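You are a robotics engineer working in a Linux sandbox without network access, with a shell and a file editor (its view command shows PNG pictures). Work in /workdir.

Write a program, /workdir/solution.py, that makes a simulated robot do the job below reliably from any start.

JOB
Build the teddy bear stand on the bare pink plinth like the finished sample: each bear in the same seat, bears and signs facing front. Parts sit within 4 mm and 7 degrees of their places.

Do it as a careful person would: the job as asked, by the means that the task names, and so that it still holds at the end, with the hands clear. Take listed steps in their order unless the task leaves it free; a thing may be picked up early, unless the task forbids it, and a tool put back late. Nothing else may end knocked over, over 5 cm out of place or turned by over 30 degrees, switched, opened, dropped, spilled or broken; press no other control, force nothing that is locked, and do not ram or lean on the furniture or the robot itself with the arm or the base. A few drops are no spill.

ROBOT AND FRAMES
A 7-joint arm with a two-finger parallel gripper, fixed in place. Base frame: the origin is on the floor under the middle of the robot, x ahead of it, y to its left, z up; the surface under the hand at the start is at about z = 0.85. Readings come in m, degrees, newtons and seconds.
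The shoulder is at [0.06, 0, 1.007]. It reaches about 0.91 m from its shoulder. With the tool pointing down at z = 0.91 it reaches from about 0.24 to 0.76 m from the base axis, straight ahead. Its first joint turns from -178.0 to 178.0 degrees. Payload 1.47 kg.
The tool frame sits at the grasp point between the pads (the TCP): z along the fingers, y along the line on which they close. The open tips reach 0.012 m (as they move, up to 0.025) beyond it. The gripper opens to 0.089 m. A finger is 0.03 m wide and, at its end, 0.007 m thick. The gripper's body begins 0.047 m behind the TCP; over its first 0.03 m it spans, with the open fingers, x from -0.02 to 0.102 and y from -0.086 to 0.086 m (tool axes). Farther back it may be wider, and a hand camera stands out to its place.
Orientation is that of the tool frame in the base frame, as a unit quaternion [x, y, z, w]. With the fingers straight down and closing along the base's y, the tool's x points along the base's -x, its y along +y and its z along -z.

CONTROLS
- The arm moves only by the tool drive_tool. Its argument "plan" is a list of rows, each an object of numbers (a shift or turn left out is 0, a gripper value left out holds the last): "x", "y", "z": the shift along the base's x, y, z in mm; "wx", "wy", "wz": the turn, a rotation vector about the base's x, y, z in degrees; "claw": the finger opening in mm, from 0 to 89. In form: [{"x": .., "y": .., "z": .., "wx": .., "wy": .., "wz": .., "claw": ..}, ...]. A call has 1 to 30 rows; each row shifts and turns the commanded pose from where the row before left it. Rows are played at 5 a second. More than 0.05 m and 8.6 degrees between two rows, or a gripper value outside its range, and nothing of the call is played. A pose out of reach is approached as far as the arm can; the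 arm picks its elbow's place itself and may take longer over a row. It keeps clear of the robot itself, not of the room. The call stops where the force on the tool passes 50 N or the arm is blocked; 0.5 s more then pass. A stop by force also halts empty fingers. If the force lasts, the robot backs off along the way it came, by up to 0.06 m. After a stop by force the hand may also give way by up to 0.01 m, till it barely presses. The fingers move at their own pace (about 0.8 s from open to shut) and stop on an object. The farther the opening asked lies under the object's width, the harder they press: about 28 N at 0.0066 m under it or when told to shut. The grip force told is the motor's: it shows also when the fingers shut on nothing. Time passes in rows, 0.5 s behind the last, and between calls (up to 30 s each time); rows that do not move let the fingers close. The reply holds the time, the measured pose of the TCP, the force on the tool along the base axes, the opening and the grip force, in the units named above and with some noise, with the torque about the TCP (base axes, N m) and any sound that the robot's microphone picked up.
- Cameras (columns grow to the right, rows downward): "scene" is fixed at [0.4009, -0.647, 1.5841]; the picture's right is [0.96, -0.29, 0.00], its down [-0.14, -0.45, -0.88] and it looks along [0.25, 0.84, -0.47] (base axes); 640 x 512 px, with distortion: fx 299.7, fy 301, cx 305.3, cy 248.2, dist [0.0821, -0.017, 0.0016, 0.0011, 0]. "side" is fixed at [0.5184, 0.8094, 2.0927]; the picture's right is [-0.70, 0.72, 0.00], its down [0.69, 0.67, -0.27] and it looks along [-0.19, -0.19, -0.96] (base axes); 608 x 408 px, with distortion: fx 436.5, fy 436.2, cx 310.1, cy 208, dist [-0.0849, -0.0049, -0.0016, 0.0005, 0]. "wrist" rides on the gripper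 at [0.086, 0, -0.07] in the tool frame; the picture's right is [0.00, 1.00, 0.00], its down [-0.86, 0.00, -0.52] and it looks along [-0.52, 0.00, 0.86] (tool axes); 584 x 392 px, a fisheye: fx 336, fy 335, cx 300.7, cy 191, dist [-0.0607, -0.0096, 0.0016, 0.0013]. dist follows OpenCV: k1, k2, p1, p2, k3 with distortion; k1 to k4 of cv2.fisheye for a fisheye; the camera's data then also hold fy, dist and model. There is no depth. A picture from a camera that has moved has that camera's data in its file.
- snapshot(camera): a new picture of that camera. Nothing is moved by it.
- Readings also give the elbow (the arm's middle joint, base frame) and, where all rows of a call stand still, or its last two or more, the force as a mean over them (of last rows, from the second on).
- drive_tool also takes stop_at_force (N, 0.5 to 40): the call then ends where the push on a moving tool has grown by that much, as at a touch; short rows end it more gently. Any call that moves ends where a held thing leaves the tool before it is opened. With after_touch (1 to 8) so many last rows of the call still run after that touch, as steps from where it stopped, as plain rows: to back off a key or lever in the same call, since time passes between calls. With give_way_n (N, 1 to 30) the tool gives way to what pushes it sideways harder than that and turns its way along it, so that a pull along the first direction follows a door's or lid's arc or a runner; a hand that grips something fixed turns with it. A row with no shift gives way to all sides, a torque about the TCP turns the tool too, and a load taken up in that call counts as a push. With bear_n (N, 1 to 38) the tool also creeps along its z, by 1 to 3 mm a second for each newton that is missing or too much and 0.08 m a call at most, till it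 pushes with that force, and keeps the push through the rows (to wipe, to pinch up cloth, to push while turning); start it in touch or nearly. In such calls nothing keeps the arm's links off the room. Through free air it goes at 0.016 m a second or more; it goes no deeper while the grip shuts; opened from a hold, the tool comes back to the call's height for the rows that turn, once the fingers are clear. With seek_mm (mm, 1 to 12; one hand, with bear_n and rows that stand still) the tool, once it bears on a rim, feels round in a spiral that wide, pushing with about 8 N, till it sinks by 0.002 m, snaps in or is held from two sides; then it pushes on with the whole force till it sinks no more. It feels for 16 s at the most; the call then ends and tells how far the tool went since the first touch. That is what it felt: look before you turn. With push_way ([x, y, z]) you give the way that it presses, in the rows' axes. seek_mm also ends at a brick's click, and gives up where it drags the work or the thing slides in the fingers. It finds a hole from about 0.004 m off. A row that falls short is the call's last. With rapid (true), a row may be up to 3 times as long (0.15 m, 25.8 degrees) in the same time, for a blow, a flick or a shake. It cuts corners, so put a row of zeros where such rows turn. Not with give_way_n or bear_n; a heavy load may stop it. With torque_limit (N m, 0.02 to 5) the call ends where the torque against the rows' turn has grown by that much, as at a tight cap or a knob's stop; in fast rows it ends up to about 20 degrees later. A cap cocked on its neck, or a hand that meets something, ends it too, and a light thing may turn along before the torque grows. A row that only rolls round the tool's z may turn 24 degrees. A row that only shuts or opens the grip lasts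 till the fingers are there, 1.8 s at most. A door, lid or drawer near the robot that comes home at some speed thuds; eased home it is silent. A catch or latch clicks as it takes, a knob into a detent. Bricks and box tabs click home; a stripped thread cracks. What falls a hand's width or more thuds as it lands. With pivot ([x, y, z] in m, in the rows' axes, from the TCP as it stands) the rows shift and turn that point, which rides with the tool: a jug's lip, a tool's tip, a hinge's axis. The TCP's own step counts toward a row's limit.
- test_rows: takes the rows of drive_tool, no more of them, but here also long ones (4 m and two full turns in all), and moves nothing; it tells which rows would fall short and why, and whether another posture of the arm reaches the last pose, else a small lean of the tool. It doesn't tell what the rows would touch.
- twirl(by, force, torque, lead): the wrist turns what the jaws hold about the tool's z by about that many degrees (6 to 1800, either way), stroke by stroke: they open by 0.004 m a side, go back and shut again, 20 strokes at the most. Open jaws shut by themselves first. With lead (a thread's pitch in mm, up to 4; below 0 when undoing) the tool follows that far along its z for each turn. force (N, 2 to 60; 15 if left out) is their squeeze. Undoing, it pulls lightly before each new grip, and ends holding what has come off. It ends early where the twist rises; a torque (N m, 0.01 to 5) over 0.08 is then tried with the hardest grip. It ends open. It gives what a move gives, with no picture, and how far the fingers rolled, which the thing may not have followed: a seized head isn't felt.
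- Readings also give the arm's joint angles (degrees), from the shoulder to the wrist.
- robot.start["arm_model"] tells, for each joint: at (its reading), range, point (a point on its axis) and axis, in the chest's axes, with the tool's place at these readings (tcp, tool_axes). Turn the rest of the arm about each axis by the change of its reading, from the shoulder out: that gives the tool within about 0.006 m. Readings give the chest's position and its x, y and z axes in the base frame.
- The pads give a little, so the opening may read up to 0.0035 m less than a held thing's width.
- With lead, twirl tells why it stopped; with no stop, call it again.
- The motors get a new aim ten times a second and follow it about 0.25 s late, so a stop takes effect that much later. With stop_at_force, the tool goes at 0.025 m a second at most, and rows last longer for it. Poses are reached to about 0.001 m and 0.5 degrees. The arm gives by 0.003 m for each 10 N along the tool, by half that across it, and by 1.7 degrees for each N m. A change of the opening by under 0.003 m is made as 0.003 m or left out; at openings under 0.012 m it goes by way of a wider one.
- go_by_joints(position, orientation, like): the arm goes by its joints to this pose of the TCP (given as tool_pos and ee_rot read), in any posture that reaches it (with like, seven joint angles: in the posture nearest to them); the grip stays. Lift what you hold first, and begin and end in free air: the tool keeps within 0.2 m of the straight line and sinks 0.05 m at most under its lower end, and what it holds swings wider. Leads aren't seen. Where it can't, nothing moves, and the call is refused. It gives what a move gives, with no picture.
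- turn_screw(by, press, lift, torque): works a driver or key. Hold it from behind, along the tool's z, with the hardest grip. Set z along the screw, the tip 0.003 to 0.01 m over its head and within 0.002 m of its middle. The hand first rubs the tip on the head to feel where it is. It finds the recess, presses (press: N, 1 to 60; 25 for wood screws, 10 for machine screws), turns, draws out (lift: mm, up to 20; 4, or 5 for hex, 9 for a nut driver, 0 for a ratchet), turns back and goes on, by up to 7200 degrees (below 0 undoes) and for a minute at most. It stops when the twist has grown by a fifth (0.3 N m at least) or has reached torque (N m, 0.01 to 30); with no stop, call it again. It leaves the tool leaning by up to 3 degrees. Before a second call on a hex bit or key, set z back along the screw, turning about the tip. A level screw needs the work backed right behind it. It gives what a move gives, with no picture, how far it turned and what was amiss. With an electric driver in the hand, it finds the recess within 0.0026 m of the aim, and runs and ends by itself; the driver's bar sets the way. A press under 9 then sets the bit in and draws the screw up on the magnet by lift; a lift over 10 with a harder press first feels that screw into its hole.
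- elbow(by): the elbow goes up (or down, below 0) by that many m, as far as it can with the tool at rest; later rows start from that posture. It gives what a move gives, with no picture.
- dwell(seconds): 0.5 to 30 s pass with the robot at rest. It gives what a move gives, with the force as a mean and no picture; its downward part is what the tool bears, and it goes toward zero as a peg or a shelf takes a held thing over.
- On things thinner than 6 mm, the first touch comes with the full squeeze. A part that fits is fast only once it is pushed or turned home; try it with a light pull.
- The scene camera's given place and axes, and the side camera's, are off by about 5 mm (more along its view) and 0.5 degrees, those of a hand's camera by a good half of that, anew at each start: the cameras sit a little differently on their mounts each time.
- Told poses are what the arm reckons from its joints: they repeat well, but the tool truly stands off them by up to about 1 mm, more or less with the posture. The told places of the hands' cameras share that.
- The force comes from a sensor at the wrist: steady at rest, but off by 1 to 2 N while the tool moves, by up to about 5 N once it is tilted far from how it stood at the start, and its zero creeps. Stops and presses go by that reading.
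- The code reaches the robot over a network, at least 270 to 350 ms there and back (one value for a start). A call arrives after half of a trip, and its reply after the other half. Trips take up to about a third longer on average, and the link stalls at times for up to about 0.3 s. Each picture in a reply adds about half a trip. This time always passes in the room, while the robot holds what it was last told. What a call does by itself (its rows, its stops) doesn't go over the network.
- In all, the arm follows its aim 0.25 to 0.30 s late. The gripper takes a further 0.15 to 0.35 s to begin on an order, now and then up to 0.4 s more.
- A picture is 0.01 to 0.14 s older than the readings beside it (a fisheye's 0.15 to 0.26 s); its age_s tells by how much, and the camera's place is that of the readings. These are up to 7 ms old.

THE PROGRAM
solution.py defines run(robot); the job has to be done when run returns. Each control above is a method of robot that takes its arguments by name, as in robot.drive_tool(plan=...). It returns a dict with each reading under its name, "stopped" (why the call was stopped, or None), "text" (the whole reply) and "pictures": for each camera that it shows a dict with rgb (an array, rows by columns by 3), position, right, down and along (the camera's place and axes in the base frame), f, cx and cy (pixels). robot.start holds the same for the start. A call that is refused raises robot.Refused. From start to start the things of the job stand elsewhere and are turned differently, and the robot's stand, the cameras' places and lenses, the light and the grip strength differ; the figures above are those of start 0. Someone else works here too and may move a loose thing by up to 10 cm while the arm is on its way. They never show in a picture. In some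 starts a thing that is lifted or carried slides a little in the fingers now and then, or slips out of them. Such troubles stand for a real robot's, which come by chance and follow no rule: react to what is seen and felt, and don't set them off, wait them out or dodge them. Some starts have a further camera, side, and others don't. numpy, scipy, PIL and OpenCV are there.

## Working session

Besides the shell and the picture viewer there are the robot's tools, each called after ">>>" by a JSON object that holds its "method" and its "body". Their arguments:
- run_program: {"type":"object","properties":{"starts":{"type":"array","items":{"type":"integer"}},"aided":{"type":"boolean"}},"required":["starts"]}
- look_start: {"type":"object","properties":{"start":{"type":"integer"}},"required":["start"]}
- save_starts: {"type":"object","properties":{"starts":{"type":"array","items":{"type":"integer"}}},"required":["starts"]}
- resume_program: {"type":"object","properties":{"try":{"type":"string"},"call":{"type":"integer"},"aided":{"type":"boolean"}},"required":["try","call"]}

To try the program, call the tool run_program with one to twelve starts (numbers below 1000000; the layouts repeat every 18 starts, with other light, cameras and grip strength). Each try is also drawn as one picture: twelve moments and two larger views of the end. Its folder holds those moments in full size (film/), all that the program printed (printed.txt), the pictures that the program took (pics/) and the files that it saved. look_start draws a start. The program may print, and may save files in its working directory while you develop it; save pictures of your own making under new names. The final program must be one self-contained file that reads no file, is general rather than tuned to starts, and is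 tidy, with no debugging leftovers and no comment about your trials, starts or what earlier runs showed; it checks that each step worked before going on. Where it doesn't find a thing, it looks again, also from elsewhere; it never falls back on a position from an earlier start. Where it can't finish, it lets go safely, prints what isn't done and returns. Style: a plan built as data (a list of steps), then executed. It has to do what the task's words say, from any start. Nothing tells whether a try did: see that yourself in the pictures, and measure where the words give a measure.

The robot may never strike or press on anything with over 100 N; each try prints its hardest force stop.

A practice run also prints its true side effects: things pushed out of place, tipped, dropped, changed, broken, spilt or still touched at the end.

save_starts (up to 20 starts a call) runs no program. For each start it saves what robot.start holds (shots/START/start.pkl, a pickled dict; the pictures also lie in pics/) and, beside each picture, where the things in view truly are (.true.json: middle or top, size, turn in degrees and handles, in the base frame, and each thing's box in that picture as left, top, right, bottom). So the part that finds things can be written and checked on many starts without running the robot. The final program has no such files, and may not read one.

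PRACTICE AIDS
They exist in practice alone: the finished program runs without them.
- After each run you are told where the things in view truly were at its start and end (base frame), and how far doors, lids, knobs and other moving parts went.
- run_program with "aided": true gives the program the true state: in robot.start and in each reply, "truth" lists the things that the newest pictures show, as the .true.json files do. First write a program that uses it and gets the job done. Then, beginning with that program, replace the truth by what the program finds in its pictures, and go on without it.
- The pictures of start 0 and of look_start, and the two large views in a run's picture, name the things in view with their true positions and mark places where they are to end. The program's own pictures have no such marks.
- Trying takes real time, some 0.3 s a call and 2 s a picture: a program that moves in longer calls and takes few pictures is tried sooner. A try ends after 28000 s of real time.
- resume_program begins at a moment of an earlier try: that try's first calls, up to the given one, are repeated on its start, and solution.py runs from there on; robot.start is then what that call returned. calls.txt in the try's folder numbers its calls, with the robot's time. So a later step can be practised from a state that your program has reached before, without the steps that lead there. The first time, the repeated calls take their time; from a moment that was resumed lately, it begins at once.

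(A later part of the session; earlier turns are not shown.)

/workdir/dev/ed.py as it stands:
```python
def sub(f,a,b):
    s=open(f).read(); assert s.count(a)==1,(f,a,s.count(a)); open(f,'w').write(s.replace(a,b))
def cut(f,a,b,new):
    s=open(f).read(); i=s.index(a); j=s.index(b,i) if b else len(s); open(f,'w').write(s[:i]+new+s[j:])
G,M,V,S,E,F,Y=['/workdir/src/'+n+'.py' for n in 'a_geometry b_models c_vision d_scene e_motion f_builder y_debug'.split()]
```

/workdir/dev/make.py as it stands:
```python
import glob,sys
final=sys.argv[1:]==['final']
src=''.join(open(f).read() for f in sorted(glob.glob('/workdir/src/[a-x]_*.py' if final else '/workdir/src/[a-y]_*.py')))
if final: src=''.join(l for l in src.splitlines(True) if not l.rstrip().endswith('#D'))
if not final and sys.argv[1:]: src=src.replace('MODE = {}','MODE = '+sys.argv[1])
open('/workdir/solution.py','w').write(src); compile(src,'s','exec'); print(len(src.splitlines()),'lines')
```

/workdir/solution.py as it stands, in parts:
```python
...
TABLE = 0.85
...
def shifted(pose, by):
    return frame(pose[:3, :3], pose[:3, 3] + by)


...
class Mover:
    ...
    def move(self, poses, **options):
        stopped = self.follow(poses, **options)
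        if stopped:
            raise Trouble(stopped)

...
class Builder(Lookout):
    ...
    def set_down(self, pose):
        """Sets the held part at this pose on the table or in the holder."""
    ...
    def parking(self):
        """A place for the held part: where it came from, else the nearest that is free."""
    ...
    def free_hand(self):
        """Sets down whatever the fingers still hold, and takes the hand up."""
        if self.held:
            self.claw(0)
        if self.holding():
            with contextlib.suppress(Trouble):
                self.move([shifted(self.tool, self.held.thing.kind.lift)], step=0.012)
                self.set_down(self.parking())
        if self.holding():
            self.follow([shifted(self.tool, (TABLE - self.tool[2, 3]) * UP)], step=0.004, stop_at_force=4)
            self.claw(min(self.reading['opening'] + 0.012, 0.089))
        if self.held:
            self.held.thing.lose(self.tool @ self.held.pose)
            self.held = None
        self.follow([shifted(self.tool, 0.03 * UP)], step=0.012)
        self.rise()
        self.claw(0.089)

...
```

```bash
cd /workdir && awk '/^sale sign 721/,/^sale sign 781/' runs/042_start7/debug.txt | cut -c1-150; echo ======; awk '/^sale sign 179/,/^sale sign 355/' runs/042_start12/debug.txt | cut -c1-150 | head -50; echo ...; awk '/^sale sign 355/,/^sale sign 639/' runs/042_start12/debug.txt | cut -c1-150 | grep -v "same\|\[pic\|route"
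```

```text
sale sign 721.1
    route 0.0 1.13 0.01 True True
  [pic 139 call 414]
    check sale sign 0.34 0.68 moved 0.8 mm 1.1 deg TRUE off [-1.1 -0.1 -0.5] yaw -0.4 tilt 0
    route 0.0 1.13 0.01 True True
  [pic 140 call 416]
    check sale sign 0.5 0.92 moved 0.8 mm 0.7 deg TRUE off [-1.4  0.6 -0.5] yaw 0.2 tilt 0
  [pic 141 call 419]
    check sale sign 0.46 0.83 moved 0.7 mm 0.2 deg TRUE off [-0.9  0.1 -0.5] yaw -0.0 tilt 0
    grip 0.0041 0.004 25.5 [-0.4, 0.1, -0.4]
  [pic 142 call 422]
    route 0.09 1.192 0.01 True True
  [pic 143 call 425]
    same [0 0] 0.73 [-0.8  0.6  0. ] [-0.1 -0.1  0.2] TRUE off [-0.6 -0.1 -0.5] yaw -0.4 tilt 0
    route 0.0 1.272 0.01 True True
  [pic 144 call 429]
  [pic 145 call 432]
    plinth 0.72 [-0.8  0.4 -0.4] 0.05
    route 0.0 1.262 0.01 True True
  [pic 146 call 434]
    same [-8  0] 0.73 SLID 0.28 0.94 [0.2 0.6 3.4] [ 0.  -2.   0.4] TRUE off [-0.2 -0.3  0.8] yaw -0.4 tilt 2
  [pic 147 call 436]
    same [0 0] 0.91 [0.2 0.6 3.4] [ 0.  -2.   0.4] TRUE off [-0.4  0.   1.5] yaw -0.5 tilt 0
    plinth 0.77 [-0.2 -0.1  0.3] 0.07
  [pic 148 call 438]
    same [0 0] 0.93 [0.2 0.6 3.4] [ 0.  -2.   0.4] TRUE off [-0.5 -0.5  0.9] yaw -0.5 tilt 0
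    plinth 0.74 [ 0.  -0.3  0.2] 0.05
  [call 439 stopped: stopped in row 10: the force on the tool chan]
    seated 2.0 [-0.2, -0.5, 0.1]
  [pic 149 call 442]
    check sale sign 0.47 0.97 moved 0.8 mm 0.2 deg TRUE off [-1.5  0.8 -1. ] yaw -0.3 tilt 0
    grip sale sign 0.33 [0.012 0.012] lean [0, 0] w 0.004 roll [97, 7] [0.358 0.214 0.857] True
sale sign 781.6
======
sale sign 179.5
    route 0.015 1.13 0.01 True True
  [pic 34 call 105]
    check sale sign 0.36 0.64 moved 0.2 mm 1.1 deg TRUE off [-0.5 -0.7 -0. ] yaw -0.2 tilt 0
    route 0.0 1.129 0.01 True True
  [pic 35 call 107]
    check sale sign 0.44 0.82 moved 0.2 mm 0.3 deg TRUE off [-0.5 -0.4 -0.1] yaw 0.0 tilt 0
  [pic 36 call 110]
    check sale sign 0.39 0.68 moved 3.7 mm 0.1 deg TRUE off [-3.1  2.2 -0.1] yaw 0.1 tilt 0
    grip 0.004 0.004 25.5 [-0.1, 0.3, 0.7]
  [pic 37 call 113]
    route 0.09 1.191 0.01 True True
  [pic 38 call 116]
    same [0 1] 0.47 [ 1.6 -0.  -0. ] [-0.   0.2  0.1] TRUE off [-1.4  0.1 -0.5] yaw 0.2 tilt 0
    route 0.0 1.272 0.01 True True
    refused [0.162 0.48  1.263] [ 78. -12.   0.  91.   0.  74.  -0.] [35.4, 24.0, -3.9, 34.7, 30.4, 124.5, 90.3]
    refused [0.242 0.356 1.322] [ 63.  18.   0.  27.   0. 136.   0.] [35.4, 24.0, -3.9, 34.7, 30.4, 124.5, 90.3]
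    refused [0.41  0.296 1.263] [ 40. -18.   0.  96.   0.  75.  -0.] [35.4, 24.0, -3.9, 34.7, 30.4, 124.5, 90.3]
    refused [0.348 0.278 1.322] [ 44.  18.   0.  27.   0. 136.   0.] [35.4, 24.0, -3.9, 34.7, 30.4, 124.5, 90.3]
sale sign: the plinth is not where it was
  [call 122 stopped: stopped in row 7: the force on the tool chang]
    route 0.0 1.13 0.01 True True
  [pic 39 call 129]
  [pic 40 call 132]
  [pic 41 call 135]
    plinth 0.79 [-0.2  0.5 -0.4] 0.07
    check left post 0.34 0.8 moved 0.4 mm 0.2 deg TRUE off [-0.6 -0.5 -0.1] yaw 0.3 tilt 0
    check purple bear 0.29 0.43 moved 0.6 mm 0.8 deg TRUE off [ 0.9  0.3 -0.8] yaw -0.5 tilt 0
  [pic 42 call 138]
  [pic 43 call 141]
  [pic 44 call 144]
    perched 0.25 0.26 False
    sale sign [0.383 0.358 1.016] 0.18 0.51 0
    perched 0.25 0.26 False
    sale sign [0.383 0.358 0.885] 0.29 0.15 89
    perched 0.25 0.26 False
    sale sign [0.383 0.358 1.016] 0.18 0.5 0
    sale sign [0.383 0.358 0.998] 0.12 0.4 0
    perched 0.31 0.23 False
    sale sign [0.394 0.35  1.016] 0.18 0.5 0
    sale sign [0.402 0.35  0.998] 0.12 0.41 0
    perched 0.3 0.29 False
    sale sign [0.35  0.358 0.885] 0 0 0
    perched 0.34 0.28 False
    sale sign [0.406 0.302 0.859] 0.19 0.16 0
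    perched 0.36 0.29 False
    sale sign [0.442 0.386 0.885] 0 0 0
    perched 0.34 0.15 False
    sale sign [0.314 0.386 0.885] 0 0 0
  [pic 45 call 147]
...
sale sign 355.9
    check sale sign 0.24 0.82 moved 0.6 mm 0.1 deg TRUE off [-0.9  0.  -0.8] yaw 0.6 tilt 0
    check sale sign 0.43 0.9 moved 0.2 mm 0.1 deg TRUE off [-1.1  0.2 -0.8] yaw 0.5 tilt 0
    check sale sign 0.41 0.93 moved 0.3 mm 0.2 deg TRUE off [-1.2  0.5 -0.8] yaw 0.3 tilt 0
    grip 0.004 0.004 25.7 [0.1, 0.6, 1.1]
    plinth 0.91 [ 0.1  0.  -0.1] 0.01
    plinth 0.86 [-0.2 -0.1  0.2] 0.02
    plinth 0.86 [-0.1 -0.1  0.2] 0.03
  [call 199 stopped: stopped in row 5: the force on the tool chang]
    seated 19.2 [0.1, 0.5, 1.4]
    plinth 0.9 [-0.1  0.3  0. ] 0.01
  [call 202 stopped: stopped in row 5: the force on the tool chang]
    seated 19.2 [-0.1, 0.5, 1.3]
    plinth 0.8 [ 0.3 -0.1 -0. ] 0.0
  [call 205 stopped: stopped in row 5: the force on the tool chang]
    seated 19.1 [-0.2, 0.5, 1.4]
    plinth 0.87 [-0.1 -0.1  0. ] 0.02
  [call 208 stopped: stopped in row 5: the force on the tool chang]
    seated 19.0 [0.0, 0.5, 1.4]
    plinth 0.88 [-0.  -0.  -0.1] 0.01
  [call 211 stopped: stopped in row 11: the force on the tool chan]
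    seated 1.4 [1.1, 0.3, 1.8]
    check sale sign 0.41 0.86 moved 0.3 mm 0.3 deg TRUE off [-0.3 -0.  -0. ] yaw 0.0 tilt 0
    plinth 0.84 [-0.1  0.  -0.6] 0.03
    check sale sign 0.19 0.57 moved 0.3 mm 0.2 deg TRUE off [-0.7 -0.  -0.9] yaw -0.1 tilt 0
    check purple bear 0.53 0.64 moved 0.7 mm 1.1 deg TRUE off [ 0.5  0.7 -1.1] yaw 0.6 tilt 0
    check white bear 0.28 0.48 moved 0.3 mm 0.5 deg TRUE off [-0.6  0.3 -0.6] yaw -0.6 tilt 0
    no grip right post 0.006 False 0
    grip heart sign 0.69 [0.012 0.012] lean [8, 8] w 0.004 roll [58, 71] [0.282 0.548 0.857] True
heart sign 438.9
    check heart sign 0.25 0.52 moved 3.9 mm 1.6 deg TRUE off [ 2.4 -1.6  0.5] yaw 0.2 tilt 0
    check heart sign 0.39 0.75 moved 1.7 mm 0.0 deg TRUE off [ 1.  -2.3  0.5] yaw 0.2 tilt 0
    check heart sign 0.29 0.77 moved 0.8 mm 0.0 deg TRUE off [ 1.4 -3.   0.6] yaw 0.2 tilt 0
    grip 0.004 0.004 25.8 [-0.1, 0.2, 1.1]
    plinth 0.89 [0.3 0.2 0.1] 0.04
    plinth 0.77 [ 0.3 -0.2  0.1] 0.05
    plinth 0.78 [ 0.2 -0.5  0.1] 0.01
  [call 252 stopped: stopped in row 11: the force on the tool chan]
    seated 1.9 [-0.2, 0.6, 1.5]
    check heart sign 0.24 0.75 moved 0.6 mm 0.0 deg TRUE off [-1.  -0.5  0.2] yaw 0.4 tilt 0
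    grip right post 3.39 [0.0067 0.0105] lean [40, 40] w 0.02 roll [16, -92] [0.376 0.373 0.858] True
right post 488.2
    check right post 0.44 0.85 moved 0.4 mm 0.1 deg TRUE off [-1.1 -0.2 -0.1] yaw -0.5 tilt 0
    check right post 0.54 0.75 moved 0.9 mm 0.4 deg TRUE off [-1.1 -1.1 -0.1] yaw -0.1 tilt 0
    check right post 0.47 0.61 moved 0.1 mm 1.2 deg TRUE off [-1.  -1.1 -0.1] yaw -1.2 tilt 0
    grip 0.02 0.02 28.2 [-0.2, 0.6, 1.1]
    plinth 0.85 [-0.8  0.5  0.1] 0.04
    plinth 0.87 [-0.7  0.3  0.1] 0.01
    plinth 0.84 [ 0.2 -0.2 -0.2] 0.04
    plinth 0.89 [0.  0.2 0.3] 0.06
    plinth 0.86 [ 0.   0.1 -0.2] 0.07
    plinth 0.9 [-0.  -0.  -0.1] 0.09
    plinth 0.88 [-0.1 -0.1  0.1] 0.09
  [call 292 stopped: stopped in row 10: the force on the tool chan]
    seated 2.5 [0.0, 1.2, 1.1]
    check right post 0.65 0.97 moved 0.9 mm 0.2 deg TRUE off [-1.7  0.  -0.2] yaw 0.6 tilt 0
    grip long step 1.09 [0.012 0.012] lean [32, 32] w 0.058 roll [43, 79] [0.311 0.431 0.921] True
long step 551.1
    check long step 0.75 0.99 moved 0.7 mm 0.1 deg TRUE off [-0.7 -1.  -0.3] yaw -0.0 tilt 0
    check long step 0.72 1.0 moved 1.1 mm 0.0 deg TRUE off [ 0.3 -1.3 -0.2] yaw -0.0 tilt 0
    check long step 0.58 0.99 moved 0.5 mm 0.0 deg TRUE off [ 0.7 -1.6 -0.2] yaw -0.1 tilt 0
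    grip 0.058 0.058 27.6 [-0.5, 0.7, 1.1]
INJECT shift (np.float64(0.08105599909355041), np.float64(13.238170300901784))
    plinth 0.15 [ 0.  -0.4 -0. ] 0.07
    plinth 0.12 [-1.1  0.1 -0.1] 0.21
    plinth again 0.25 0.85 (np.float64(0.07783009423964903), np.float64(12.178763213932001))
    plinth 0.8 [ 0.3  0.1 -0.1] 0.02
    plinth 0.85 [0.3 0.3 0.3] 0.03
    plinth 0.87 [ 0.1 -0.2 -0.2] 0.04
  [call 326 stopped: stopped in row 9: the force on the tool chang]
    seated -0.1 [-0.7, 0.3, 1.4]
    check long step 0.54 0.92 moved 0.3 mm 0.0 deg TRUE off [ 0.  -0.9 -0.1] yaw 0.4 tilt 0
    grip purple bear 1.05 [0.012 0.012] lean [8, 8] w 0.0353 roll [23, 9] [0.47 0.3  0.85] True
purple bear 613.9
    check purple bear -0.14 0.09 moved 3.3 mm 1.8 deg TRUE off [-38.1  84.5  -1.1] yaw -39.9 tilt 0
purple bear: the purple bear is not where it was
    plinth 0.88 [-1.1  0.3  0. ] 0.05
    check long step 0.59 0.88 moved 0.1 mm 0.0 deg TRUE off [-1.  -0.5 -0.2] yaw 0.4 tilt 0
    check sale sign 0.3 0.49 moved 4.5 mm 0.7 deg TRUE off [-0.   1.7 -0.1] yaw 0.6 tilt 2
    check yellow bear 0.45 0.58 moved 0.5 mm 1.3 deg TRUE off [-0.2  0.3 -0.9] yaw -1.0 tilt 0
    check purple bear -0.13 0.07 moved 0.5 mm 4.4 deg TRUE off [-37.4  82.6  -1. ] yaw -37.2 tilt 0
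    check white bear 0.38 0.48 moved 0.3 mm 0.6 deg TRUE off [-0.7  0.6 -0.6] yaw -0.0 tilt 0
    purple bear [0.363 0.318 0.889] 0 0 0
    purple bear [0.361 0.318 0.908] 0 0 0
    purple bear [0.361 0.318 0.916] 0 0 0
    purple bear [0.458 0.306 0.882] 0.52 0.65 0
    found purple bear 0.52 0.65 TRUE off [ 0.2  0.7 -0.9] yaw 0.3 tilt 0
    grip sale sign 0.28 [0.012 0.012] lean [0, 0] w 0.004 roll [-89, -89] [0.434 0.418 0.858] True
sale sign 639.7
```

```bash
cd /workdir && sed -n 114,128p runs/042_start12/calls.txt | cut -c1-400; grep -c refused runs/04[12]*/debug.txt; grep -B1 "^sale sign 721" runs/042_start7/debug.txt; sed -n 8,140p src/e_motion.py
```

```text
114 200.7 s drive_tool
115 207.1 s drive_tool
116 207.3 s snapshot
117 210.7 s drive_tool
118 213.1 s drive_tool
119 214.1 s drive_tool
120 220.6 s drive_tool
121 226.8 s drive_tool
122 229.0 s drive_tool
123 230.7 s drive_tool
124 232.3 s drive_tool
125 234.0 s drive_tool
126 236.1 s drive_tool
127 237.7 s go_by_joints
128 238.8 s drive_tool
runs/041_start115/debug.txt:0
runs/041_start2/debug.txt:0
runs/042_start115/debug.txt:0
runs/042_start12/debug.txt:4
runs/042_start2/debug.txt:0
runs/042_start7/debug.txt:2
    grip sale sign 1.64 [0.012 0.012] lean [-16, -16] w 0.004 roll [-125, -83] [0.359 0.214 0.857] True
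sale sign 721.1
    """The plinth is not seen past the part in the hand."""


class Arm:
    """The arm's kinematics, with the elbow up."""
    MAST = np.array([-0.13, 0.17])  # the post on the robot's own stand

    def __init__(self, start):
        model, chest = start['arm_model'], frame(np.array(start['chest axes']).T, start['chest position'])
        self.zero, self.range = np.array(model['at']) * DEG, np.array(model['range']) * DEG
        self.points, self.axes = apply(chest, np.array(model['point'])), unit(model['axis'] @ chest[:3, :3].T)
        self.tool = chest @ frame(Rotation.from_matrix(np.array(model['tool_axes']).T).as_matrix(), model['tcp'])
        self.shoulder = self.points[0] * [1, 1, 0]

    def polar(self, pose):
        """The pose's bearing, radius and height, and how far its camera is turned from straight outwards."""
        x, y, z = pose[:3, 3] - self.shoulder
        bearing, side = np.arctan2(y, x), np.arctan2(pose[0, 1], -pose[1, 1])
        return np.array([bearing, np.hypot(x, y), z, (side - bearing + np.pi) % (2 * np.pi) - np.pi])

    def point(self, bearing, radius, height):
        return self.shoulder + [radius * np.cos(bearing), radius * np.sin(bearing), height]

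    def forward(self, joints):
        moved, points, axes = np.eye(4), [], []
        for point, axis, angle in zip(self.points, self.axes, joints - self.zero):
            points.append(apply(moved, point))
            axes.append(moved[:3, :3] @ axis)
            turn = rot(axis * angle)
            moved = moved @ frame(turn, point - turn @ point)
        tool = moved @ self.tool
        return tool, np.array(points), np.array(axes)

    def joints(self, pose):
        """Joint angles that reach the pose with room to spare, or None."""
        bearing, _, _, roll = self.polar(pose)
        joints = np.array([bearing, 0.3, 0, 1.5, 0, 1.3, -roll])
        for _ in range(25):
            tool, points, axes = self.forward(joints)
            miss = np.r_[pose[:3, 3] - tool[:3, 3], 0.3 * rotvec(pose[:3, :3] @ tool[:3, :3].T)]
            if np.linalg.norm(miss) < 0.5 * MM:
                spare = np.minimum(joints - self.range[:, 0], self.range[:, 1] - joints) / DEG
                from_mast = np.linalg.norm(np.linspace(points[3], points[5], 8)[:, :2] - self.MAST, axis=1).min()
                return joints if spare.min() > 18 and joints[3] < 143 * DEG and from_mast > 0.12 else None
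            jacobian = np.vstack([np.cross(axes, tool[:3, 3] - points).T, 0.3 * axes.T])
            jacobian[:, 2] = 0
            change = jacobian.T @ np.linalg.solve(jacobian @ jacobian.T + 1e-4 * np.eye(6), miss)
            joints += change * min(1, 0.5 / np.abs(change).max())
        return None

    def reaches(self, *poses):
        return all(self.joints(pose) is not None for pose in poses)

    def raised(self, pose, height, pull=0):
        """The pose at this height or its own, drawn in by the pull and as far as its reach needs; or None."""
        bearing, radius, own, _ = self.polar(pose)
        for inwards in np.arange(pull, 0.3, 0.015):
            high = frame(pose[:3, :3], self.point(bearing, radius - inwards, max(own, height)))
            if self.reaches(high):
                return high
        return None

    def sweep(self, start, end):
        """Poses on an arc round the shoulder that turn the hand within the range of its last joint."""
        a, b = self.polar(start), self.polar(end)
        turn = (b - a) @ [1, 0, 0, 1]
        distance, angle = gap(start, end)
        if angle < 20:
            turn = 0
        tilt = rotvec(start[:3, :3].T @ rot(-turn * UP) @ end[:3, :3])
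        count = int(max(distance / 0.025, (abs(turn) + np.linalg.norm(tilt)) / DEG / 7)) + 1
        return [frame(rot(turn * t * UP) @ start[:3, :3] @ rot(tilt * t), self.point(*(a + (b - a) * t)[:3]))
                for t in np.linspace(0, 1, count + 1)[1:]]


APPROACH = 0.06  # the straight way in to a part


def backed(pose, by):
    return shifted(pose, -by * pose[:3, 2])


def lowest(body, pose):
    return apply(pose, body.corners())[..., 2].min()


@dataclass(eq=False)
class Move:
    thing: Thing
    grip: Grip
    place: np.ndarray


class Room:
    """Finds grips and routes that keep the hand, and what it holds, clear of the scene."""
    LEVEL = -np.cos(66 * DEG)  # how far the fingers may lean, as the upward part of their direction

    def __init__(self, arm, scene, *but):
        self.arm, self.points, self.bare = arm, np.asfortranarray(scene.obstacles(*but)), scene.bare
        lost = any(thing.pose is None and thing not in but for thing in scene.things)
        self.headroom = 0.21 if lost else 0.09  # over the table, for loose things that are not where they were seen

    def clearance(self, body, poses):
        """The least distance, up to 0.03 m, between the scene and this body or the wrist at these poses."""
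        corners = body.corners().reshape(-1, 3)
        least, low, high = 0.03, corners.min(0) - 0.03, corners.max(0) + 0.03
        for pose in poses:
            local = (pose[:3, :3].T @ (self.points - pose[:3, 3]).T).T
            local = local[((local > low) & (local < high)).all(1)]
            back = unit((self.arm.shoulder - pose[:3, 3]) * [1, 1, 0])
            wrist = pose[:3, 3] - 0.25 * pose[:3, 2] + 0.076 * unit(back - pose[:3, 2] * (back @ pose[:3, 2]))
            tall = self.points[self.points[:, 2] > wrist[2] - 0.09]
            along = np.clip((tall - wrist) @ back, 0, 0.15)
            least = min(least, body.distance(local).min(initial=1), lowest(PALM, pose) - TABLE - 4 * MM,
                        np.linalg.norm(tall - wrist - along[:, None] * back, axis=1).min(initial=1) - 0.055)
        return least

    def way_out(self, pose, body):
        """The pose itself or, if something hangs over the body there, the one beside it from which it can best rise."""
        def room(aside):
            beside = shifted(pose, aside)
            way = [shifted(pose, aside / 2)] + [shifted(beside, height * UP) for height in np.arange(0, 0.13, 0.02)]
            return self.clearance(body, way) - 0.04 * np.linalg.norm(aside) if self.arm.reaches(beside) else -1
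        if room(0 * UP) > min(3 * MM, self.clearance(body, [pose]) - MM):
            return pose
        asides = [by * euler(z=angle)[0] for by in (0, 0.02, 0.05) for angle in range(0, 360, 30)]
        return shifted(pose, max(asides, key=room))

    def route(self, here, there, body):
        """Up, across and down, as low as leaves room to spare."""
        best, best_cost = None, np.inf
        start, end = self.way_out(here, body), self.way_out(there, body)
        tight = min(0.01, self.clearance(body, [here, start, end, there]) - MM)
```

```bash
cd /workdir && grep -H refused runs/03[0-9]*/debug.txt runs/04*/debug.txt | cut -c1-170 | head -40; grep -B4 -A6 refused runs/042_start7/debug.txt | cut -c1-150; sed -n 140,175p src/e_motion.py
```

```text
runs/030_start19/debug.txt:    refused [0.222 0.247 1.221] [ 84. -65.   0. 141. -42.  70.  54.] [40.3, 15.2, -2.0, 53.8, 1.3, 111.3, 60.7]
runs/030_start19/debug.txt:    refused [0.222 0.247 1.221] [ 84. -65.   0. 141. -42.  70.  54.] [47.9, -11.0, 0.1, 93.3, 0.0, 97.9, 0.1]
runs/030_start20/debug.txt:    refused [ 0.353 -0.253  1.138] [-64. -39.   0. 140.  54.  65. -84.] [-34.6, 23.0, -1.9, 57.5, 1.8, 100.1, 61.5]
runs/030_start20/debug.txt:    refused [ 0.353 -0.253  1.138] [-64. -39.   0. 140.  54.  65. -84.] [-36.8, -11.2, -1.2, 93.7, -0.2, 97.5, -0.1]
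runs/030_start20/debug.txt:    refused [ 0.286 -0.04   1.146] [ -71.  -56.    0.  143.   51.  112. -104.] [12.8, -17.1, -1.9, 109.8, -5.0, 85.1, 66.5]
runs/030_start20/debug.txt:    refused [ 0.286 -0.04   1.146] [ -71.  -56.    0.  143.   51.  112. -104.] [1.3, -11.2, -2.1, 93.5, -0.4, 97.6, 0.3]
runs/030_start20/debug.txt:    refused [ 0.262 -0.169  1.161] [-91. -54.   0. 141.  53. 101. -96.] [-28.7, -4.6, 0.0, 95.4, 1.0, 89.8, 59.8]
runs/030_start20/debug.txt:    refused [ 0.262 -0.169  1.161] [-91. -54.   0. 141.  53. 101. -96.] [-32.4, -11.1, -1.4, 93.4, -0.2, 97.8, 0.2]
runs/030_start35/debug.txt:    refused [0.191 0.175 1.225] [150. -70.   0. 139. -66. 130.  88.] [25.5, 5.0, 3.9, 62.8, 0.7, 112.7, 60.2]
runs/030_start35/debug.txt:    refused [0.191 0.175 1.225] [150. -70.   0. 139. -66. 130.  88.] [40.8, -11.3, 0.5, 93.7, 0.1, 97.5, -0.1]
runs/032_start10/debug.txt:    refused [0.238 0.197 1.279] [ 48. -75.   0. 142.   0.  54.  -0.] [54.8, 18.2, -3.0, 33.0, -11.7, 125.3, 67.0]
runs/032_start10/debug.txt:    refused [0.238 0.197 1.279] [ 48. -75.   0. 142.   0.  54.  -0.] [48.2, -11.2, -1.1, 93.5, -0.1, 97.6, 0.1]
runs/033_start41/debug.txt:    refused [0.009 0.763 1.2  ] [ 83.  48.   0.  28.  42.  72. -55.] [94.0, -7.4, 3.1, 125.0, 2.4, 0.5, -2.1]
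runs/033_start41/debug.txt:    refused [0.009 0.763 1.2  ] [ 83.  48.   0.  28.  42.  72. -55.] [81.7, -11.3, -1.4, 93.7, -0.2, 97.4, 0.3]
runs/034_start51/debug.txt:    refused [0.349 0.049 1.282] [ 10. -70.   0. 140.  -0.  50.   0.] [12.3, 20.0, -4.9, 37.4, -3.2, 120.8, 66.3]
runs/034_start51/debug.txt:    refused [0.349 0.049 1.282] [ 10. -70.   0. 140.  -0.  50.   0.] [12.9, 19.8, -5.8, 37.9, -3.2, 120.5, 66.3]
runs/034_start51/debug.txt:    refused [0.349 0.049 1.282] [ 10. -70.   0. 140.  -0.  50.   0.] [11.6, 20.0, -3.2, 37.4, -4.2, 120.8, 66.9]
runs/034_start51/debug.txt:    refused [0.349 0.049 1.282] [ 10. -70.   0. 140.  -0.  50.   0.] [12.4, 20.2, -4.8, 37.0, -3.6, 121.0, 66.4]
runs/034_start51/debug.txt:    refused [0.349 0.049 1.282] [ 10. -70.   0. 140.  -0.  50.   0.] [10.7, 20.4, -1.8, 36.7, -4.6, 121.2, 66.9]
runs/034_start51/debug.txt:    refused [0.349 0.049 1.282] [ 10. -70.   0. 140.  -0.  50.   0.] [11.7, 20.7, -3.7, 36.3, -3.8, 121.4, 66.5]
runs/034_start51/debug.txt:    refused [0.349 0.049 1.282] [ 10. -70.   0. 140.  -0.  50.   0.] [13.6, 20.0, -7.3, 37.5, -2.2, 120.7, 65.8]
runs/034_start51/debug.txt:    refused [0.349 0.049 1.282] [ 10. -70.   0. 140.  -0.  50.   0.] [11.5, 19.2, -3.0, 38.9, -4.4, 119.9, 66.8]
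runs/034_start51/debug.txt:    refused [0.349 0.049 1.282] [ 10. -70.   0. 140.  -0.  50.   0.] [11.2, 19.3, -2.4, 38.6, -4.7, 120.2, 66.9]
runs/034_start51/debug.txt:    refused [0.349 0.049 1.282] [ 10. -70.   0. 140.  -0.  50.   0.] [11.5, 19.6, -3.0, 38.1, -4.4, 120.4, 66.9]
runs/034_start51/debug.txt:    refused [0.349 0.049 1.282] [ 10. -70.   0. 140.  -0.  50.   0.] [12.2, 20.0, -4.7, 37.4, -3.5, 120.8, 66.5]
runs/034_start51/debug.txt:    refused [0.349 0.049 1.282] [ 10. -70.   0. 140.  -0.  50.   0.] [10.7, 19.9, -1.8, 37.6, -4.6, 120.7, 67.1]
runs/034_start51/debug.txt:    refused [0.349 0.049 1.282] [ 10. -70.   0. 140.  -0.  50.   0.] [11.0, 20.2, -2.1, 37.0, -4.6, 121.0, 66.9]
runs/034_start61/debug.txt:    refused [0.173 0.183 1.207] [144. -72.   0. 140. -59. 121.  84.] [32.7, -5.5, 2.1, 82.2, 1.2, 103.7, 58.9]
runs/034_start61/debug.txt:    refused [0.173 0.183 1.207] [144. -72.   0. 140. -59. 121.  84.] [46.7, -11.2, 0.3, 93.6, 0.0, 97.5, 0.2]
runs/035_start74/debug.txt:    refused [ 0.284 -0.327  1.127] [-75. -38.   0. 138.  46.  61. -77.] [-45.6, 11.9, -3.2, 77.6, -3.8, 88.6, 66.1]
runs/035_start74/debug.txt:    refused [ 0.284 -0.327  1.127] [-75. -38.   0. 138.  46.  61. -77.] [-46.6, -11.0, -5.3, 93.4, -1.2, 97.7, 1.1]
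runs/038_start110/debug.txt:    refused [ 0.261 -0.171  1.153] [-91. -54.   0. 142.  53. 100. -96.] [-26.3, -5.2, -2.7, 97.3, 0.7, 88.3, 59.9]
runs/038_start110/debug.txt:    refused [ 0.261 -0.171  1.153] [-91. -54.   0. 142.  53. 100. -96.] [-30.8, -11.4, -3.1, 93.9, -0.7, 97.4, 0.8]
runs/039_start15/debug.txt:    refused [0.119 0.242 1.208] [127. -71.   0. 143. -51.  90.  67.] [47.8, 1.9, 8.1, 73.4, 0.6, 105.1, 60.3]
runs/039_start15/debug.txt:    refused [0.119 0.242 1.208] [127. -71.   0. 143. -51.  90.  67.] [61.9, -11.2, 3.6, 93.5, 0.6, 97.7, -0.5]
runs/042_start12/debug.txt:    refused [0.162 0.48  1.263] [ 78. -12.   0.  91.   0.  74.  -0.] [35.4, 24.0, -3.9, 34.7, 30.4, 124.5, 90.3]
runs/042_start12/debug.txt:    refused [0.242 0.356 1.322] [ 63.  18.   0.  27.   0. 136.   0.] [35.4, 24.0, -3.9, 34.7, 30.4, 124.5, 90.3]
runs/042_start12/debug.txt:    refused [0.41  0.296 1.263] [ 40. -18.   0.  96.   0.  75.  -0.] [35.4, 24.0, -3.9, 34.7, 30.4, 124.5, 90.3]
runs/042_start12/debug.txt:    refused [0.348 0.278 1.322] [ 44.  18.   0.  27.   0. 136.   0.] [35.4, 24.0, -3.9, 34.7, 30.4, 124.5, 90.3]
runs/042_start7/debug.txt:    refused [0.143 0.196 1.192] [136. -73.   0. 140. -50. 109.  76.] [41.7, -13.1, 2.4, 101.9, 1.2, 91.7, 58.0]
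  [pic 34 call 105]
    check right post -0.15 0.1 moved 0.4 mm 11.4 deg TRUE off [ 24.4 -72.    0.6] yaw -6.0 tilt 0
right post: the right post is not where it was
  [pic 35 call 110]
    refused [0.143 0.196 1.192] [136. -73.   0. 140. -50. 109.  76.] [41.7, -13.1, 2.4, 101.9, 1.2, 91.7, 58.0]
    refused [0.143 0.196 1.192] [136. -73.   0. 140. -50. 109.  76.] [50.6, -11.1, 4.5, 93.5, 0.9, 97.7, -0.8]
  [pic 36 call 115]
    plinth 0.86 [ 0.   0.3 -0.4] 0.07
    check right post -0.14 0.05 moved 5.0 mm 7.0 deg TRUE off [ 24.8 -76.5   0.2] yaw -1.6 tilt 0
    check right post -0.14 0.05 moved 5.0 mm 7.0 deg TRUE off [ 24.8 -76.5   0.2] yaw -1.6 tilt 0
    right post [0.265 0.302 0.887] 0 0 0
    right post [0.265 0.302 0.89 ] 0 0 0
        tight = min(0.01, self.clearance(body, [here, start, end, there]) - MM)
        floor = TABLE + (self.headroom if np.linalg.norm((there - here)[:2, 3]) > 0.02 else 0)
        floor += max(pose[2, 3] - lowest(body, pose) for pose in (start, end))
        level = max(floor, min(start[2, 3], end[2, 3]))
        for cost, rise, pull in sorted((rise + 1.5 * pull, rise, pull)
                                       for rise in np.arange(0, 0.3, 0.015) for pull in (0, 0.05, 0.1)):
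            if cost >= best_cost:
                break
            first, last = (self.arm.raised(pose, level + rise, pull) for pose in (start, end))
            if first is None or last is None:
                continue
            up, across, down = self.arm.sweep(start, first), self.arm.sweep(first, last), self.arm.sweep(last, end)
            room, legs = self.clearance(body, [first] + across), self.clearance(body, up + down)
            cost += 15 * max(0, 0.018 - room) + 30 * max(0, tight - legs) + (min(room, legs) < min(tight, 2 * MM))
            if cost < best_cost and self.arm.reaches(*across[::2]):
                best, best_cost = up + across + down, cost
        print('    route', round(best_cost, 3), best and round(max(p[2, 3] for p in best), 3), round(tight, 4), start is here, end is there)  #D
        if best_cost >= 1:
            raise Trouble('there is no clear way')
        return [start, *best, there]

    def sag(self, way, body):
        """The way let down wherever that leaves ample room, so that a part that slips does not fall far."""
        def let_down(pose):
            lower = shifted(pose, -0.01 * UP)
            roomy = lowest(body, lower) > TABLE + self.headroom and self.clearance(body, [lower]) > 0.025
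            return let_down(lower) if roomy else pose
        places = np.array(way)[:, :3, 3]
        lows = np.array([way[0], *map(let_down, way[1:-1]), way[-1]])[:, 2, 3]
        apart = np.linalg.norm(places[:, None, :2] - places[:, :2], axis=2)
        ramps = (lows - np.maximum(apart - 0.03, 0)).max(1)
        heights = np.minimum(np.maximum.accumulate(ramps), np.maximum.accumulate(ramps[::-1])[::-1])
        low = [shifted(pose, min(0, height - pose[2, 3]) * UP) for pose, height in zip(way, heights)]
        return low if self.arm.reaches(*low[1:-1:2]) else way

    def spread(self, grip, poses):
```

```bash
cd /workdir && python - <<'E'
exec(open('dev/ed.py').read())
sub(F,'''                self.move([shifted(self.tool, self.held.thing.kind.lift)], step=0.012)
                self.set_down(self.parking())
''','''                if self.tool[2, 3] < TABLE + 0.25:
                    self.move([shifted(self.tool, self.held.thing.kind.lift)], step=0.012)
                self.set_down(self.parking())
''')
E
python dev/make.py final && awk 'length>120' solution.py; grep -n "#D\|debug\|import" solution.py; python -m pyflakes solution.py 2>&1 | head; sed -n 1,40p solution.py; sed -n 175,260p src/e_motion.py
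```

```text
2018 lines
6:import collections
7:import contextlib
8:import copy
9:import functools
10:import itertools
11:from dataclasses import dataclass, field, replace
13:import cv2
14:import numpy as np
15:from scipy import ndimage
16:from scipy.optimize import linear_sum_assignment
17:from scipy.spatial import ConvexHull, cKDTree
18:from scipy.spatial.transform import Rotation
python3.13: No module named pyflakes
"""Builds the teddy bear stand on the bare plinth, after the finished sample.

Things are found in the wrist camera's pictures by fitting their shapes. The job is a list of
steps, each a part and its place on the plinth; every step is looked at before the next begins.
"""
import collections
import contextlib
import copy
import functools
import itertools
from dataclasses import dataclass, field, replace

import cv2
import numpy as np
from scipy import ndimage
from scipy.optimize import linear_sum_assignment
from scipy.spatial import ConvexHull, cKDTree
from scipy.spatial.transform import Rotation

MM = 0.001
DEG = np.pi / 180
UP = np.array([0.0, 0.0, 1.0])
TABLE = 0.85


# ---------------------------------------------------------------- poses

def rot(vector):
    return cv2.Rodrigues(np.asarray(vector, float))[0]


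def rotvec(matrix):
    return Rotation.from_matrix(matrix).as_rotvec()


def euler(x=0, y=0, z=0):
    """Turns about the fixed x, y and z axes, in that order, in degrees."""
    return rot([0, 0, z * DEG]) @ rot([0, y * DEG, 0]) @ rot([x * DEG, 0, 0])


    def spread(self, grip, poses):
        """The opening that leaves most room round the part and the fingers at these poses, and that room."""
        options = []
        for side in (8 * MM, 4.5 * MM):
            opening = min(grip.width + 2 * side, 0.088)
            room = self.clearance(PALM + fingers(opening), poses)
            options.append((min(room, 1.5 * side), opening))
            if room > 1.5 * side:
                break
        return max(options)[::-1]

    def room_for(self, grip, poses):
        """The room round the fingers at these poses; none if they are too low, too far turned or out of reach."""
        usable = (poses[0][2, 2] < self.LEVEL and abs(self.arm.polar(poses[0])[3]) < 150 * DEG
                  and lowest(fingers(grip.width), poses[0]) > TABLE + 0.5 * MM)
        return self.spread(grip, poses)[1] if usable and self.arm.reaches(poses[0], poses[-1]) else 0

    def room_to_take(self, kind, grip, pose):
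        take = pose @ grip.pose
        return self.room_for(grip, [take, backed(take, 0.025), shifted(take, kind.lift), backed(take, APPROACH)])

    def room_to_put(self, kind, grip, pose):
        return self.room_for(grip, [pose @ grip.pose, shifted(pose @ grip.pose, kind.lift)])

    def choose(self, thing, ways, places, goals, least, tried):
        """The best move, with this much room, to one of the places; or None. Tool poses like those tried come later.

        If there are goals, one grip has to lead on from the place to one of them.
        """
        options, kind = [], thing.kind
        for grip, (i, place) in itertools.product(ways, enumerate(places)):
            take, put = thing.pose @ grip.pose, place @ grip.pose
            if max(take[2, 2], put[2, 2]) < self.LEVEL:
                rolls = np.array([self.arm.polar(take)[3], self.arm.polar(put)[3]]) / np.pi
                leans = (np.arcsin([take[2, 0], put[2, 0]]) / DEG - 8) / 45
                cost = grip.cost + 0.5 * (leans @ leans + rolls @ rolls) + 0.3 * np.ptp(rolls)
                cost += sum(1.5 * np.exp(-np.square(np.divide(gap(take, old), (0.03, 25))).sum()) for old in tried)
                options.append((cost + 2 * gap(thing.pose, place)[0], grip, i))
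        onward = kind.grips_at(places[0]) if options else []
        at_take = functools.cache(lambda grip: self.room_to_take(kind, grip, thing.pose))
        serves = functools.cache(lambda grip: any(self.room_to_put(kind, grip, goal) > least + MM for goal in goals))
        leads_on = functools.cache(lambda i: not goals or any(
            serves(grip) and self.room_to_take(kind, grip, places[i]) > least + MM for grip in onward))
        best, best_cost = None, np.inf
        for cost, grip, i in sorted(options, key=lambda option: option[0]):
            if cost >= best_cost:
                break
            if at_take(grip) > least:
                rooms = np.array([at_take(grip), self.room_to_put(kind, grip, places[i])])
                cost += (((0.012 - rooms) / 0.009) ** 2).sum() * 2
                if rooms.min() > least and cost < best_cost and leads_on(i):
                    best, best_cost = Move(thing, grip, places[i]), cost
                    best.room = rooms.min()  #D
                    note = rooms  #D
        if best:  #D
            print('    grip', thing.name, round(best_cost, 2), note.round(4), 'lean', [round(np.arcsin((p @ best.grip.pose)[2, 0]) / DEG) for p in (thing.pose, best.place)], 'w', round(best.grip.width, 4), 'roll', [round(self.arm.polar(p @ best.grip.pose)[3] / DEG) for p in (thing.pose, best.place)], best.place[:3, 3].round(3), upright(best.place))  #D
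        return best

    def free_places(self, kind, lie):
        """Poses in which a part can be set down, lying as given, on the freest spots of the table."""
        bulk, near = kind.bulk.at(lie), cKDTree(self.points[:, :2])
        spots = self.bare[np.abs(np.linalg.norm((self.bare - self.arm.shoulder)[:, :2], axis=1) - 0.55) < 0.14]
        table, places = cKDTree(self.bare[:, :2]), []
        inland = table.query_ball_point(spots[:, :2], 0.05, return_length=True) / 75
        free = np.minimum(near.query(spots[:, :2])[0], 0.1) * np.minimum(inland, 1)
        for _ in range(8):
            if not free.size or free.max() < 0.015:
                break
            middle = spots[free.argmax()]
            free[np.linalg.norm(spots - middle, axis=1) < 0.07] = 0
            for turn in turns(frame(origin=middle), range(0, 360, 30)):
                under = apply(turn, bulk.skin(0.01))[:, :2]
                if near.query(under)[0].min() > 0.015 and table.query(under)[0].max() < 0.05:
                    places.append(turn @ lie)
        return places
```

```bash
cd /workdir && cp solution.py dev/final_043.py && cat dev/measure.py
```

```text
# rows: plinth; post; post; tall; long; square; heart; sale; brown; pink; white; red; yellow; purple  (x y z yaw, mm/deg)
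import numpy as np,sys
N='post post tall long square heart sale brown pink white red yellow purple'.split()
P=[None,None,(0,65.5,72.5),(0,3.5,77),(0,65.5,132),(-100,71.5,88.5),(100,71.5,95),(0,65.5,175),(-38,3.5,120),(38,3.5,120),(-80,-60,63),(0,-60,63),(80,-60,63)]
SY=[90,90,90,180,90]+[360]*8
for l in open(sys.argv[1]):
    s,r=l.split(':'); R=np.array([list(map(float,x.split())) for x in r.split(';')]); p=R[0]; a=np.radians(p[3]); M=np.array([[np.cos(a),-np.sin(a),0],[np.sin(a),np.cos(a),0],[0,0,1]]); out=[]
    for n,g,sy,t in zip(N,P,SY,R[1:]):
        q=M.T@(t[:3]-[p[0],p[1],850]); g=g or (85*np.sign(q[0]),3.5,45); out.append((np.linalg.norm(q-g),abs((t[3]-p[3]+sy/2)%sy-sy/2),n))
    a,b=max(out),max(out,key=lambda o:o[1]); print(s,len(out),'worst %.1f mm (%s), %.0f deg (%s)'%(a[0],a[2],b[1],b[2]))
```

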